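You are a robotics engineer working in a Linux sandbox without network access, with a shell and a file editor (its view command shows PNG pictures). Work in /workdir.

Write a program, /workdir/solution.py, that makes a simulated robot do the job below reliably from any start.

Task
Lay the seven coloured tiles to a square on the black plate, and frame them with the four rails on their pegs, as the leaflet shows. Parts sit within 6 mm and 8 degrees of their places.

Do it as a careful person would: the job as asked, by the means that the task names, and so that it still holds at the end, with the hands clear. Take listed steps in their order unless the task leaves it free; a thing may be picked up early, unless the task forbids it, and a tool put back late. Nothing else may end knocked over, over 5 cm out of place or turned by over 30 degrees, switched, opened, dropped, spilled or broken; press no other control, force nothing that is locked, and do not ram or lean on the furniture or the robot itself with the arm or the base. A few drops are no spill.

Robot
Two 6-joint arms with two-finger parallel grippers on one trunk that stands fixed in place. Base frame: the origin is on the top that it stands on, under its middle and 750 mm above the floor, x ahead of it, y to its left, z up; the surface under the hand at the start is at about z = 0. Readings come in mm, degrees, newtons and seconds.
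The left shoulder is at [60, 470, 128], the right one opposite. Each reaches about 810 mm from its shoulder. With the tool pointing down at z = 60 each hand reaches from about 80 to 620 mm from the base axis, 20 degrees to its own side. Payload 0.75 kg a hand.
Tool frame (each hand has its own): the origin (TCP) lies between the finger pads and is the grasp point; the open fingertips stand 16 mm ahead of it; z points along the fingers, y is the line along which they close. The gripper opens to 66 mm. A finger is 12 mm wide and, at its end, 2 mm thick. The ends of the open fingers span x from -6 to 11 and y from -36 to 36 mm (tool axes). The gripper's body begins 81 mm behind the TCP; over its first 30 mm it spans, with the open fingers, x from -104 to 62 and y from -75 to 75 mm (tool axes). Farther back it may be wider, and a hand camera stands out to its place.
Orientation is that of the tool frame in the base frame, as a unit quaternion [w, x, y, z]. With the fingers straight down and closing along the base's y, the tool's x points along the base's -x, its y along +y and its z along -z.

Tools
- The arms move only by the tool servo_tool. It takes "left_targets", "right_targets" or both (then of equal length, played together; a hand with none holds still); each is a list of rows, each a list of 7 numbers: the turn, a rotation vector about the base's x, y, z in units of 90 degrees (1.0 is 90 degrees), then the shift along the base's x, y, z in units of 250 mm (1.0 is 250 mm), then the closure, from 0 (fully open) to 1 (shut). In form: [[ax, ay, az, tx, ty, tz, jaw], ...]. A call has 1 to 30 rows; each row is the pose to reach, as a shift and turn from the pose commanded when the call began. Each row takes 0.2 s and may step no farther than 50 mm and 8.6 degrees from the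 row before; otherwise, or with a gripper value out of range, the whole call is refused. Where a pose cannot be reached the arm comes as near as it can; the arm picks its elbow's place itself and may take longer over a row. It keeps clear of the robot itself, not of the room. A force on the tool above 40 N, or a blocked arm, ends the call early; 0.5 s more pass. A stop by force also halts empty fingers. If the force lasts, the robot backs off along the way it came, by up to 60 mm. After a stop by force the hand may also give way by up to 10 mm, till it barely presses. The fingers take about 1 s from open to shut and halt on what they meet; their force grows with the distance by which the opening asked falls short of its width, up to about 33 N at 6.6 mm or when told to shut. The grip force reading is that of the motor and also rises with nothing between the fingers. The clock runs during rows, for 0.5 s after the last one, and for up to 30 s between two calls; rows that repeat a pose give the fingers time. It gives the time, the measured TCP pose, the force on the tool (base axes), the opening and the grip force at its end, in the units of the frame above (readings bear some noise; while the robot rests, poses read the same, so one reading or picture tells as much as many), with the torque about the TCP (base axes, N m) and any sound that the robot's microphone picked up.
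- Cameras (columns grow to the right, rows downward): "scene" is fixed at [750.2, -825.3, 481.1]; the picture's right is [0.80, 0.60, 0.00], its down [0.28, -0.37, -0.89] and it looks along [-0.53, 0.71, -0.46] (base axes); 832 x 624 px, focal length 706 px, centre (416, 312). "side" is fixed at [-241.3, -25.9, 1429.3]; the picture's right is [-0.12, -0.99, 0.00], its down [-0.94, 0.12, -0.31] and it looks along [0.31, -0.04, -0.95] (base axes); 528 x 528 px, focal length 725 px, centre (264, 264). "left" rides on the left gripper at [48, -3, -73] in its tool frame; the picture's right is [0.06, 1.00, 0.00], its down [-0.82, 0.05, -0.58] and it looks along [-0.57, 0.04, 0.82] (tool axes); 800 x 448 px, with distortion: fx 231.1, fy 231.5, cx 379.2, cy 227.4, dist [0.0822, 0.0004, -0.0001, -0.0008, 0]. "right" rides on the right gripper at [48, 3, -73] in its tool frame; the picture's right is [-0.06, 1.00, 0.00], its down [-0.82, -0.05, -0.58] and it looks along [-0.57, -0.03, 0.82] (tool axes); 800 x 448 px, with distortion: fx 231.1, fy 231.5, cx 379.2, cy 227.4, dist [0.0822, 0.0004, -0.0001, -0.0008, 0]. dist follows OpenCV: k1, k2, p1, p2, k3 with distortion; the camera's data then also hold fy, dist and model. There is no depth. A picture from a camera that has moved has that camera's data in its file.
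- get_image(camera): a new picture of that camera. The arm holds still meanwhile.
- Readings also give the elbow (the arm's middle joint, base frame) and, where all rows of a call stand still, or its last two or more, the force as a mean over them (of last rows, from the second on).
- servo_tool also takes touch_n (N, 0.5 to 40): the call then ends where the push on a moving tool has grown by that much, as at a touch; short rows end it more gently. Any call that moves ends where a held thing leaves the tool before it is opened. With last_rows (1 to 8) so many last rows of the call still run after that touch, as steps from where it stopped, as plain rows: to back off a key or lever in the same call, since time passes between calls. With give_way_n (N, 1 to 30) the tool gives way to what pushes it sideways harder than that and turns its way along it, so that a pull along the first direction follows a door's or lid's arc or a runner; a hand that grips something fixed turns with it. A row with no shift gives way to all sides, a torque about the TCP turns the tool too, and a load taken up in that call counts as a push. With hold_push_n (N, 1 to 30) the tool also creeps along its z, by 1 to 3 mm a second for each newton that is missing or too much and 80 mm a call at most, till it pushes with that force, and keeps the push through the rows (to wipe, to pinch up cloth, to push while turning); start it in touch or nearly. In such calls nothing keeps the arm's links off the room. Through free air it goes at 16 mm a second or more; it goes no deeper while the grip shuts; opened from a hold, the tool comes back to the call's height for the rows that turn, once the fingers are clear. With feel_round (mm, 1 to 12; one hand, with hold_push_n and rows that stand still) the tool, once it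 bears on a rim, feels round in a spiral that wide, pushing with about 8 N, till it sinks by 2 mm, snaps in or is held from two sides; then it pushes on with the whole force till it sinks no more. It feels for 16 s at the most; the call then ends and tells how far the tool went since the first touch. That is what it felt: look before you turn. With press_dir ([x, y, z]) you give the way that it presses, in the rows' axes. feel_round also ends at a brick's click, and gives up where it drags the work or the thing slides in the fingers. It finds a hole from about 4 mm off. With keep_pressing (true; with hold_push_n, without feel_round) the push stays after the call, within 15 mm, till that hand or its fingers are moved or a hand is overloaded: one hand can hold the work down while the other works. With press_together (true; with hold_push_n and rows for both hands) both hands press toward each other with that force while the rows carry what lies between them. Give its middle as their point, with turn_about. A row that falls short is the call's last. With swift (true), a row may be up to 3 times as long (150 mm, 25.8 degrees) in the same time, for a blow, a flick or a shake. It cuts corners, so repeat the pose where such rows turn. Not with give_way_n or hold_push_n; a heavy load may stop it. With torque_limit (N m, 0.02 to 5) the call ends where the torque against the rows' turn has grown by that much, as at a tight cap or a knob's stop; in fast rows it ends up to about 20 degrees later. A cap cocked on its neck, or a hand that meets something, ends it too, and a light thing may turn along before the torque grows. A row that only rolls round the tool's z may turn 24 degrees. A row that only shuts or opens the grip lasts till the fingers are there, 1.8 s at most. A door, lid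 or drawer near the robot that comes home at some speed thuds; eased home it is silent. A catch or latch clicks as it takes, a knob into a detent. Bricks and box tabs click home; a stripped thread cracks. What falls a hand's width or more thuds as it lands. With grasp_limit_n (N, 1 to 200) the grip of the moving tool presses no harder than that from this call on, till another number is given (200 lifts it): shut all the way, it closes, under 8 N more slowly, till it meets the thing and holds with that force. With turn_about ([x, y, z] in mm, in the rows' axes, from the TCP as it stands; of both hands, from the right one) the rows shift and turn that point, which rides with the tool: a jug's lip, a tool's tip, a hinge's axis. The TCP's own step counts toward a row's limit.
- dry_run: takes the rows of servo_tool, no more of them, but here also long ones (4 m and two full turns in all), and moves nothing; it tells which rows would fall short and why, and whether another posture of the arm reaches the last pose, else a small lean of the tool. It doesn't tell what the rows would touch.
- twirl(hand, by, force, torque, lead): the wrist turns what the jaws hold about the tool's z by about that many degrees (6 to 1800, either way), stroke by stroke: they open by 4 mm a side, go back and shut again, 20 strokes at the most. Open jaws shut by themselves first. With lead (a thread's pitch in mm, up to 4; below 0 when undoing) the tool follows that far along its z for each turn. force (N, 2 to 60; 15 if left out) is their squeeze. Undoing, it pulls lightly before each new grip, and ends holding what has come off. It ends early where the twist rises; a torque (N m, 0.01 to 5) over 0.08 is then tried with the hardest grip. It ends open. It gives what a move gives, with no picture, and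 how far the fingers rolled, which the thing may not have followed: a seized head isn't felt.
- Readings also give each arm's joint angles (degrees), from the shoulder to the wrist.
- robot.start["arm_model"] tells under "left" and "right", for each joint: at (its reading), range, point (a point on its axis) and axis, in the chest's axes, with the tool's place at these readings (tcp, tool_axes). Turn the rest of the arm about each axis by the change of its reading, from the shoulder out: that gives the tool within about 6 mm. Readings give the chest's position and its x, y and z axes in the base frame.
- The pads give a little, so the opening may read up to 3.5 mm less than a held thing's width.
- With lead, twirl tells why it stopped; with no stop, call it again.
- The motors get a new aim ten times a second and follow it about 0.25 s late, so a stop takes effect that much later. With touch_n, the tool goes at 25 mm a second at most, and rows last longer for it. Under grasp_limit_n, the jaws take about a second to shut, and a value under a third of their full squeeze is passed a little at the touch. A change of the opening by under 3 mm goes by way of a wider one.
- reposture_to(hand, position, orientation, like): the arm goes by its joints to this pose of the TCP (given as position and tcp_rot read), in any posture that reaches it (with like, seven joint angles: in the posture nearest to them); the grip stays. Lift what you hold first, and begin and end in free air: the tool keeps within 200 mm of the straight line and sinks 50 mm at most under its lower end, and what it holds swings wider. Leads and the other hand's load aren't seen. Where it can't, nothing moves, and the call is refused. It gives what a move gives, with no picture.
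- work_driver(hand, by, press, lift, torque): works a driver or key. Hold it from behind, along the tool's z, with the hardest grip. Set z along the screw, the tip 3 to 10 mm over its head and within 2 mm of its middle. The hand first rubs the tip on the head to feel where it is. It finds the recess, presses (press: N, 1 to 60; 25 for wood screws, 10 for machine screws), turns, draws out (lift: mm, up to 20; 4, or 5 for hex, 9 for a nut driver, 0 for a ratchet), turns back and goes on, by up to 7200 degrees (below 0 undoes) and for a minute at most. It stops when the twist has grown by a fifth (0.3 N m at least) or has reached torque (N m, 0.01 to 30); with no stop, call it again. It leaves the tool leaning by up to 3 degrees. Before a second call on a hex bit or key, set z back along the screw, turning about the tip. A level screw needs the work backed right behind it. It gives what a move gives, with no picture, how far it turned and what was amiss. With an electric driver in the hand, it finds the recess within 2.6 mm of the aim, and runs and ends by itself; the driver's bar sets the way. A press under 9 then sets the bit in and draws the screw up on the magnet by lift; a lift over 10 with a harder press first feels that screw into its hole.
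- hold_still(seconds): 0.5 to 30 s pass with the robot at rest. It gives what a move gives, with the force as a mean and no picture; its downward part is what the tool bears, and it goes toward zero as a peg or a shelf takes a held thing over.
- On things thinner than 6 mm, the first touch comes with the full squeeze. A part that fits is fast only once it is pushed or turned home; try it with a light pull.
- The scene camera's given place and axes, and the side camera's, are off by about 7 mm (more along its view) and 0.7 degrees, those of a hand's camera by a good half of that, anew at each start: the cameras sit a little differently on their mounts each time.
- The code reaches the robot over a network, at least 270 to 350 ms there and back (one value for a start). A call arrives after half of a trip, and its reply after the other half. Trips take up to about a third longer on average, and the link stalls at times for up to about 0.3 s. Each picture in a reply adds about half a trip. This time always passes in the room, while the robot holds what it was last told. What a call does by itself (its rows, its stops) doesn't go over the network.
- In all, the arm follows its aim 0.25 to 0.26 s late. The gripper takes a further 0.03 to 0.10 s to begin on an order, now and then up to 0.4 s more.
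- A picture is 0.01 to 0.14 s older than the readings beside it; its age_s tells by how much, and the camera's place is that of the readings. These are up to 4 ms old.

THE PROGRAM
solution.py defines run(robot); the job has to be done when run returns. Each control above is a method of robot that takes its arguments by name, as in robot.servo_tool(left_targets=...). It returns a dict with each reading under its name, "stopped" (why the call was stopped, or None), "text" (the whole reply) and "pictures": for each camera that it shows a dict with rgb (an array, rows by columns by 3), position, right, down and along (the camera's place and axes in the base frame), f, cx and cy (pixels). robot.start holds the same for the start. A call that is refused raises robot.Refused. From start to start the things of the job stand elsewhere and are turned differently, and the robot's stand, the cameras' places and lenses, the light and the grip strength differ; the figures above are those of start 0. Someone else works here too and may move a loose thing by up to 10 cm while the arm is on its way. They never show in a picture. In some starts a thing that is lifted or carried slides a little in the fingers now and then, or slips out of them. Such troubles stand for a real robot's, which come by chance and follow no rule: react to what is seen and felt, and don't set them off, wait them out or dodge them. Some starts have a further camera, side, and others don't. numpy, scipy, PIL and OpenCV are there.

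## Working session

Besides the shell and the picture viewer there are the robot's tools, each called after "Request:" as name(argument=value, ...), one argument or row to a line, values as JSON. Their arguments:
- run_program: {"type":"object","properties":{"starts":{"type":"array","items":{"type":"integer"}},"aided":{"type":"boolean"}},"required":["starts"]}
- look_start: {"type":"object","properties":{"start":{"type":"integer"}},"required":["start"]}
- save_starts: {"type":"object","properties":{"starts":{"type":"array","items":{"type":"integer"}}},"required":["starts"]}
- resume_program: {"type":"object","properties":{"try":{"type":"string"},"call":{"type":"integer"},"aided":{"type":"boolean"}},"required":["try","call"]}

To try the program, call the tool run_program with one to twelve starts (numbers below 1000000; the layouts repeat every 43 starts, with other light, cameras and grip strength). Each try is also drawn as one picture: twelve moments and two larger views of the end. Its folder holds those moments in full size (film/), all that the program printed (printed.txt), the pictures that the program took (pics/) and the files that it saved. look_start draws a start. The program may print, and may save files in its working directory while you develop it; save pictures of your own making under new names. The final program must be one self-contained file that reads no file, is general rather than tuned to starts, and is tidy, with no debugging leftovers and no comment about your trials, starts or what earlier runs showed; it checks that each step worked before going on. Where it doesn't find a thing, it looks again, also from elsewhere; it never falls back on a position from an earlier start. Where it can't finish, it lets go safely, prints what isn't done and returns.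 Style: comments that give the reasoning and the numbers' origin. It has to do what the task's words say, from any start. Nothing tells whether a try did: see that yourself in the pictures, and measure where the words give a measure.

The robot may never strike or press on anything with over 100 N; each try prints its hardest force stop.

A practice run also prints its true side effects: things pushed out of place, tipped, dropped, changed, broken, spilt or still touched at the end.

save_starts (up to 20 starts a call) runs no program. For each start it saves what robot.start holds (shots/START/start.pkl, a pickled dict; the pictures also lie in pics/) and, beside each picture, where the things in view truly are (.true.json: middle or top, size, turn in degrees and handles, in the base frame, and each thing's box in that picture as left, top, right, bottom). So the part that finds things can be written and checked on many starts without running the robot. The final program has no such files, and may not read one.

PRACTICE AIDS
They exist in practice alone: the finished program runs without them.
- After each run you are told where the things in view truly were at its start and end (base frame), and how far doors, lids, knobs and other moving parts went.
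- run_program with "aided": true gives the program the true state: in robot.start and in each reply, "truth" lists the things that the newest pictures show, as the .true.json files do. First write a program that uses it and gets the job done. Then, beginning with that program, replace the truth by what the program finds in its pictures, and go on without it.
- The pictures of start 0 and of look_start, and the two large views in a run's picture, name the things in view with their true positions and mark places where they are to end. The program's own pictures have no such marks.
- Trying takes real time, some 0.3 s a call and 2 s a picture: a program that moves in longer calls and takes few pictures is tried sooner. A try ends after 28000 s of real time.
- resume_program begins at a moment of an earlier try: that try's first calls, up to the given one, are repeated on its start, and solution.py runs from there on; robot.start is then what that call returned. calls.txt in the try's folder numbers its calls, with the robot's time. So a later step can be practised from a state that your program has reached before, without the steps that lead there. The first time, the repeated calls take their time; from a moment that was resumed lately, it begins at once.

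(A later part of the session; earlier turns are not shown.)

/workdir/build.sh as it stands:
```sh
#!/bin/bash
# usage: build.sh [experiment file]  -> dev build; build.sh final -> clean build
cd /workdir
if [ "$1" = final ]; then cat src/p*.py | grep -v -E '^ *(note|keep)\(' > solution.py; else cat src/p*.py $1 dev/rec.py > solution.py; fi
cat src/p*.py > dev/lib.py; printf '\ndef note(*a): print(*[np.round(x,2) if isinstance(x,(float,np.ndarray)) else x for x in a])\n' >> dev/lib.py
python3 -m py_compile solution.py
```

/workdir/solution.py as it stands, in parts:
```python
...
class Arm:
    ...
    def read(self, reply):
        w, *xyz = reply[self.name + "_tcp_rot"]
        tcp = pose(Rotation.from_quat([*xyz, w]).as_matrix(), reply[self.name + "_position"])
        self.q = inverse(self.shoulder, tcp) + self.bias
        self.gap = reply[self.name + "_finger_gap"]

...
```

```bash
cd /workdir; for f in runs/04[15]_start*/notes.txt; do grep -n -B16 "TROUBLE the fingers did not close" $f | grep "measure\|closed\|fetch\|relocate\| land\|TROUBLE" | sed "s|^|${f:5:12} |" | cut -c1-175 | tail -24; done | head -120
```

```text
041_start244 429-[293]   measure orange [225.5  275.8    5.39] -125.85 tilt 4.56 1.0 1.13 [0.9  0.94]
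041_start244 430-[293]   measure purple [353.26 232.32  -0.11] 133.16 tilt 0.01 1.0 0.38 [1.]
041_start244 431-[293]   measure green [225.98 242.06   0.16] 31.61 tilt 0.02 1.0 0.6 [1.]
041_start244 432-[293]   measure rail [139.69  82.25   0.  ] 98.5 tilt 0.0 0.0 5.87 [ 0.   -0.06 -0.26 -0.34 -0.34 -0.34 -0.34  0.  ]
041_start244 433-[293]   measure orange [224.67 278.1    2.4 ] -126.11 tilt 5.14 1.0 1.34 [0.9  0.94]
041_start244 434-[293]   measure purple [353.26 232.32   0.  ] 133.16 tilt 0.0 0.0 5.87 [ 0.   -0.26  0.  ]
041_start244 435-[293]   measure green [226.84 244.15   0.23] 31.56 tilt 0.02 1.0 0.41 [1.]
041_start244 436-[293]   measure rail [139.69  82.25   0.  ] 98.5 tilt 0.0 0.0 5.87 [ 0.   -0.06 -0.26 -0.34 -0.34 -0.34 -0.34  0.  ]
041_start244 437-[293] relocate orange left 2.0 2.0 to [190. 105.   0.] -30.0
041_start244 439-[295]   measure orange [225.   276.23   5.02] -125.51 tilt 5.06 1.0 0.46 [0.41 0.94]
041_start244 440-[295]   measure green [227.37 242.71   0.49] 31.68 tilt 0.04 1.0 0.46 [1.]
041_start244 441-[297]   measure orange [224.55 276.48   5.88] -125.27 tilt 5.02 0.99 0.34 [0.49 0.93 0.9  0.93 0.5 ]
041_start244 443-[299]   land [-0.02 -0.69  0.67] force [ 0.4 -0.1  1.8]
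041_start244 444-[301]   closed 0.0 30.46
041_start244 445:[302] TROUBLE the fingers did not close on the orange tile 
041_start253 170-[149] fetch pink left 0.78 0.0
041_start253 172-[151]   measure pink [213.84 325.41   0.47] 172.86 tilt 0.01 0.97 0.2 [0.97]
041_start253 173-[153]   measure pink [214.23 325.57   0.58] 172.94 tilt 0.01 0.82 0.17 [0.82 0.56 0.82]
041_start253 176-[156]   land [-1.34 -0.61  0.04] force [-2.3  2.8  1.5]
041_start253 179-[159]   land [ 0.9  -0.02  2.76] force [-2.6  4.5 14.6]
041_start253 181-[161]   land [ 1.6  -0.42  3.02] force [-1.8  3.1 19.6]
041_start253 183-[163]   land [ 1.6  -0.3   2.86] force [-3.6  5.7 18.1]
041_start253 184-[165]   closed 0.0 62.46
041_start253 185:[166] TROUBLE the fingers did not close on the pink tile 
045_start258 701-[449]   measure purple [328.37  93.93  10.67] 89.11 tilt 10.86 1.0 0.3 [0.68 0.94]
045_start258 708-[451]   measure purple [328.3   94.13  10.86] 89.17 tilt 10.6 0.99 0.22 [0.68 0.93]
045_start258 711-[454]   land [0.42 0.21 0.46] force [-0.7  0.3 -1. ]
045_start258 712-[456]   closed 0.0 43.71
045_start258 713:[457] TROUBLE the fingers did not close on the purple tile 
045_start272 750-[465]   measure purple [282.12 141.64   8.9 ] -89.4 tilt 24.04 1.0 0.22 [0.11 0.94]
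045_start272 757-[467]   measure purple [282.04 141.68   8.83] -89.41 tilt 24.49 1.0 0.15 [0.12 0.94]
045_start272 759-[469]   land [-0.3  -1.41  0.97] force [1.4 1.5 6.6]
045_start272 760-[471]   closed 0.0 43.71
045_start272 761:[472] TROUBLE the fingers did not close on the purple tile 
045_start273 525-[410]   measure blue [335.05 -69.6   14.74] -0.83 tilt 0.06 0.81 0.28 [0.81 0.84 0.43 0.25 0.25 0.81]
045_start273 526-[410]   measure pink [378.33 -28.13  14.77] -0.89 tilt 0.04 0.9 0.29 [0.9  0.93 0.67 0.6  0.35 0.35 0.9 ]
045_start273 533-[410] fetch orange left 0.32 0.0
045_start273 535-[412]   measure orange [300.68 244.73  -0.49] 62.59 tilt 0.01 1.0 0.31 [1.]
045_start273 536-[414]   measure orange [300.87 244.56  -0.55] 62.7 tilt 0.01 1.0 0.25 [1.]
045_start273 539-[417]   land [-0.12 -0.58  1.33] force [-3.2  2.2 -0.2]
045_start273 540-[419]   closed 0.0 30.46
045_start273 541:[420] TROUBLE the fingers did not close on the orange tile 
045_start273 1321-[713] relocate rail left 3.35 1.0 to [202.5  17.5   0. ] 90.0
045_start273 1323-[715]   measure rail [ 97.19 -36.45   0.94] 75.9 tilt 0.1 0.91 0.18 [0.91 0.59 0.54 0.25 0.26 0.91]
045_start273 1324-[717]   measure rail [ 96.97 -36.57   1.12] 75.84 tilt 0.09 0.89 0.19 [0.89 0.67 0.25 0.25 0.56 0.89]
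045_start273 1327-[720]   land [-0.95 -1.53  0.56] force [-1.7  6.1 -1.6]
045_start273 1328-[722]   closed 0.0 18.0
045_start273 1329:[723] TROUBLE the fingers did not close on a rail 
045_start295 535-[424]   measure pink [366.16 -23.47  14.34] 1.08 tilt 0.08 0.97 0.19 [0.97 1.  ]
045_start295 541-[425] fetch yellow left 0.0 0.0
045_start295 543-[427]   measure yellow [169.39 -23.12  -0.44] -31.72 tilt 0.01 1.0 0.3 [1.]
045_start295 544-[429]   measure yellow [169.97 -22.48  -0.34] -31.58 tilt 0.01 1.0 0.27 [1.]
045_start295 546-[431]   land [-0.17  0.66  3.04] force [-1.2  5.4 -1.2]
045_start295 549-[434]   land [ 0.53 -1.36  1.27] force [-1.2  4.4 -0.9]
045_start295 550-[436]   closed 0.0 30.46
045_start295 551:[437] TROUBLE the fingers did not close on the yellow tile 
045_start295 1080-[657]   measure red [276.25 -33.23  14.36] 1.09 tilt 0.01 0.98 0.25 [0.98]
045_start295 1086-[659]   measure red [276.44 -33.38  14.25] 1.06 tilt 0.0 0.9 0.21 [0.9  0.64 0.9 ]
045_start295 1088-[661]   land [0.22 0.92 2.55] force [0.5 4.4 1.8]
045_start295 1091-[664]   land [-0.8  -0.47  2.55] force [-0.7 -2.7  1.8]
045_start295 1093-[666]   land [-0.08 -0.61  2.95] force [-2.2 -3.  -0.2]
045_start295 1094-[668]   closed 0.0 31.6
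045_start295 1095:[669] TROUBLE the fingers did not close on the red tile 
045_start295 1243-[719]   measure purple [284.62  51.77  20.92] 46.04 tilt 2.81 1.0 0.41 [0.66 0.74 0.66]
045_start295 1250-[721]   measure purple [284.51  52.02  21.43] 45.91 tilt 5.22 1.0 0.28 [0.62 0.94 0.93 0.63]
045_start295 1254-[725]   land [-1.05  0.79  0.84] force [-2.4  3.7 -1.8]
045_start295 1255-[727]   closed 0.0 43.71
045_start295 1256:[728] TROUBLE the fingers did not close on the purple tile 
```

```bash
cd /workdir; p(){ awk -v a=$2 -v b=$3 '{split($1,x,/[\[\]]/); if (x[2]>=a && x[2]<=b) print}' runs/$1/notes.txt | grep -v "  laid\|inspected\|  plate\|rehearse" | grep "$4\|TROUBLE\|closed\| land" | cut -c1-150; echo; }; p 045_start273 412 440 orange; p 045_start273 715 740 "spot"; p 045_start295 427 460 yellow; p 045_start295 640 700 red; p 041_start253 149 190 pink
```

```text
[412]   measure orange [300.68 244.73  -0.49] 62.59 tilt 0.01 1.0 0.31 [1.]
[414]   measure orange [300.87 244.56  -0.55] 62.7 tilt 0.01 1.0 0.25 [1.]
[417]   land [-0.12 -0.58  1.33] force [-3.2  2.2 -0.2]
[419]   closed 0.0 30.46
[420] TROUBLE the fingers did not close on the orange tile 
[427]   measure orange [301.76 246.9    0.95] 63.1 tilt 0.01 1.0 0.3 [1.]
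[427] spot orange 0.95 5 False 0.68 [301.76 246.9    3.45] 0.01
[432] fetch orange left 1.82 1.5
[435]   measure orange [302.42 247.    -0.41] 63.19 tilt 0.01 1.0 0.3 [1.]
[437]   measure orange [302.75 246.71  -0.41] 63.26 tilt 0.01 1.0 0.26 [1.]
[439]   land [ 0.26 -0.06  0.84] force [-2.5  2.5 -1.7]

[720]   land [-0.95 -1.53  0.56] force [-1.7  6.1 -1.6]
[722]   closed 0.0 18.0
[723] TROUBLE the fingers did not close on a rail 
[732] spot rail 0.75 29 False 0.77 [103.55 -42.67  24.16] 6.73

[427]   measure yellow [169.39 -23.12  -0.44] -31.72 tilt 0.01 1.0 0.3 [1.]
[429]   measure yellow [169.97 -22.48  -0.34] -31.58 tilt 0.01 1.0 0.27 [1.]
[431]   land [-0.17  0.66  3.04] force [-1.2  5.4 -1.2]
[434]   land [ 0.53 -1.36  1.27] force [-1.2  4.4 -0.9]
[436]   closed 0.0 30.46
[437] TROUBLE the fingers did not close on the yellow tile 
[444]   measure yellow [169.97 -23.57   0.2 ] -31.76 tilt 0.02 0.51 0.43 [0.51 0.36 0.51]
[444] spot yellow 0.84 5 False 0.62 [169.97 -23.58   2.7 ] 0.02
[449] fetch yellow left 1.5 1.5
[451]   measure yellow [169.65 -22.9   -0.38] -31.56 tilt 0.01 1.0 0.3 [1.]
[453]   measure yellow [169.85 -22.61  -0.32] -31.52 tilt 0.0 1.0 0.26 [1.]
[457]   land [1.   0.8  0.57] force [-1.5  4.9 -1.3]
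[459]   closed 30.0 30.46

[641]   land [-1.37  0.95 -0.92] force [-1.  -1.6 -1.5]
[649]   measure red [276.15 -33.61  14.97] 0.93 tilt 0.05 0.9 0.18 [0.9  0.93]
[649] TROUBLE the red tile cannot be slid into its place 
[655] relocate red right 24.0 0.0 to [190. -45.   0.] 0.0
[657]   measure red [276.25 -33.23  14.36] 1.09 tilt 0.01 0.98 0.25 [0.98]
[659]   measure red [276.44 -33.38  14.25] 1.06 tilt 0.0 0.9 0.21 [0.9  0.64 0.9 ]
[661]   land [0.22 0.92 2.55] force [0.5 4.4 1.8]
[664]   land [-0.8  -0.47  2.55] force [-0.7 -2.7  1.8]
[666]   land [-0.08 -0.61  2.95] force [-2.2 -3.  -0.2]
[668]   closed 0.0 31.6
[669] TROUBLE the fingers did not close on the red tile 
[675]   measure red [276.25 -33.08  15.09] 0.77 tilt 0.05 0.94 0.26 [0.94]
[675] spot red 0.85 17 False 0.92 [276.25 -33.08  17.59] 0.05
[679]   measure red [276.95 -33.    14.96] 0.75 tilt 0.02 0.82 0.2 [0.82 0.85 0.69 0.3  0.3  0.81]
[684]   land [ 1.01 -0.33  0.93] force [3.1 6.  0.2]
[692]   measure red [275.37 -33.71  14.87] 1.39 tilt 0.06 0.89 0.18 [0.89 0.92 0.62 0.34 0.33 0.89]
[699]   land [-0.16  0.12  1.1 ] force [-1.4  1.2 -0.9]

[149] fetch pink left 0.78 0.0
[151]   measure pink [213.84 325.41   0.47] 172.86 tilt 0.01 0.97 0.2 [0.97]
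[153]   measure pink [214.23 325.57   0.58] 172.94 tilt 0.01 0.82 0.17 [0.82 0.56 0.82]
[156]   land [-1.34 -0.61  0.04] force [-2.3  2.8  1.5]
[159]   land [ 0.9  -0.02  2.76] force [-2.6  4.5 14.6]
[161]   land [ 1.6  -0.42  3.02] force [-1.8  3.1 19.6]
[163]   land [ 1.6  -0.3   2.86] force [-3.6  5.7 18.1]
[165]   closed 0.0 62.46
[166] TROUBLE the fingers did not close on the pink tile 
[174]   measure pink [220.51 321.11   0.6 ] 172.84 tilt 0.08 0.8 0.31 [0.8  0.58 0.79]
[174] spot pink 0.74 5 False 0.54 [220.51 321.1    3.1 ] 0.08
[183] fetch pink left 2.11 1.5
[185]   measure pink [221.67 321.98   0.29] 173.13 tilt 0.02 0.97 0.19 [0.97]
[187]   measure pink [222.45 322.13   0.49] 173.12 tilt 0.01 0.85 0.17 [0.83 0.59 0.85]
```

```bash
cd /workdir; ./build.sh dev/x5.py; python3 -c "import ast;ast.parse(open('solution.py').read())"
```

```text
(no output)
```

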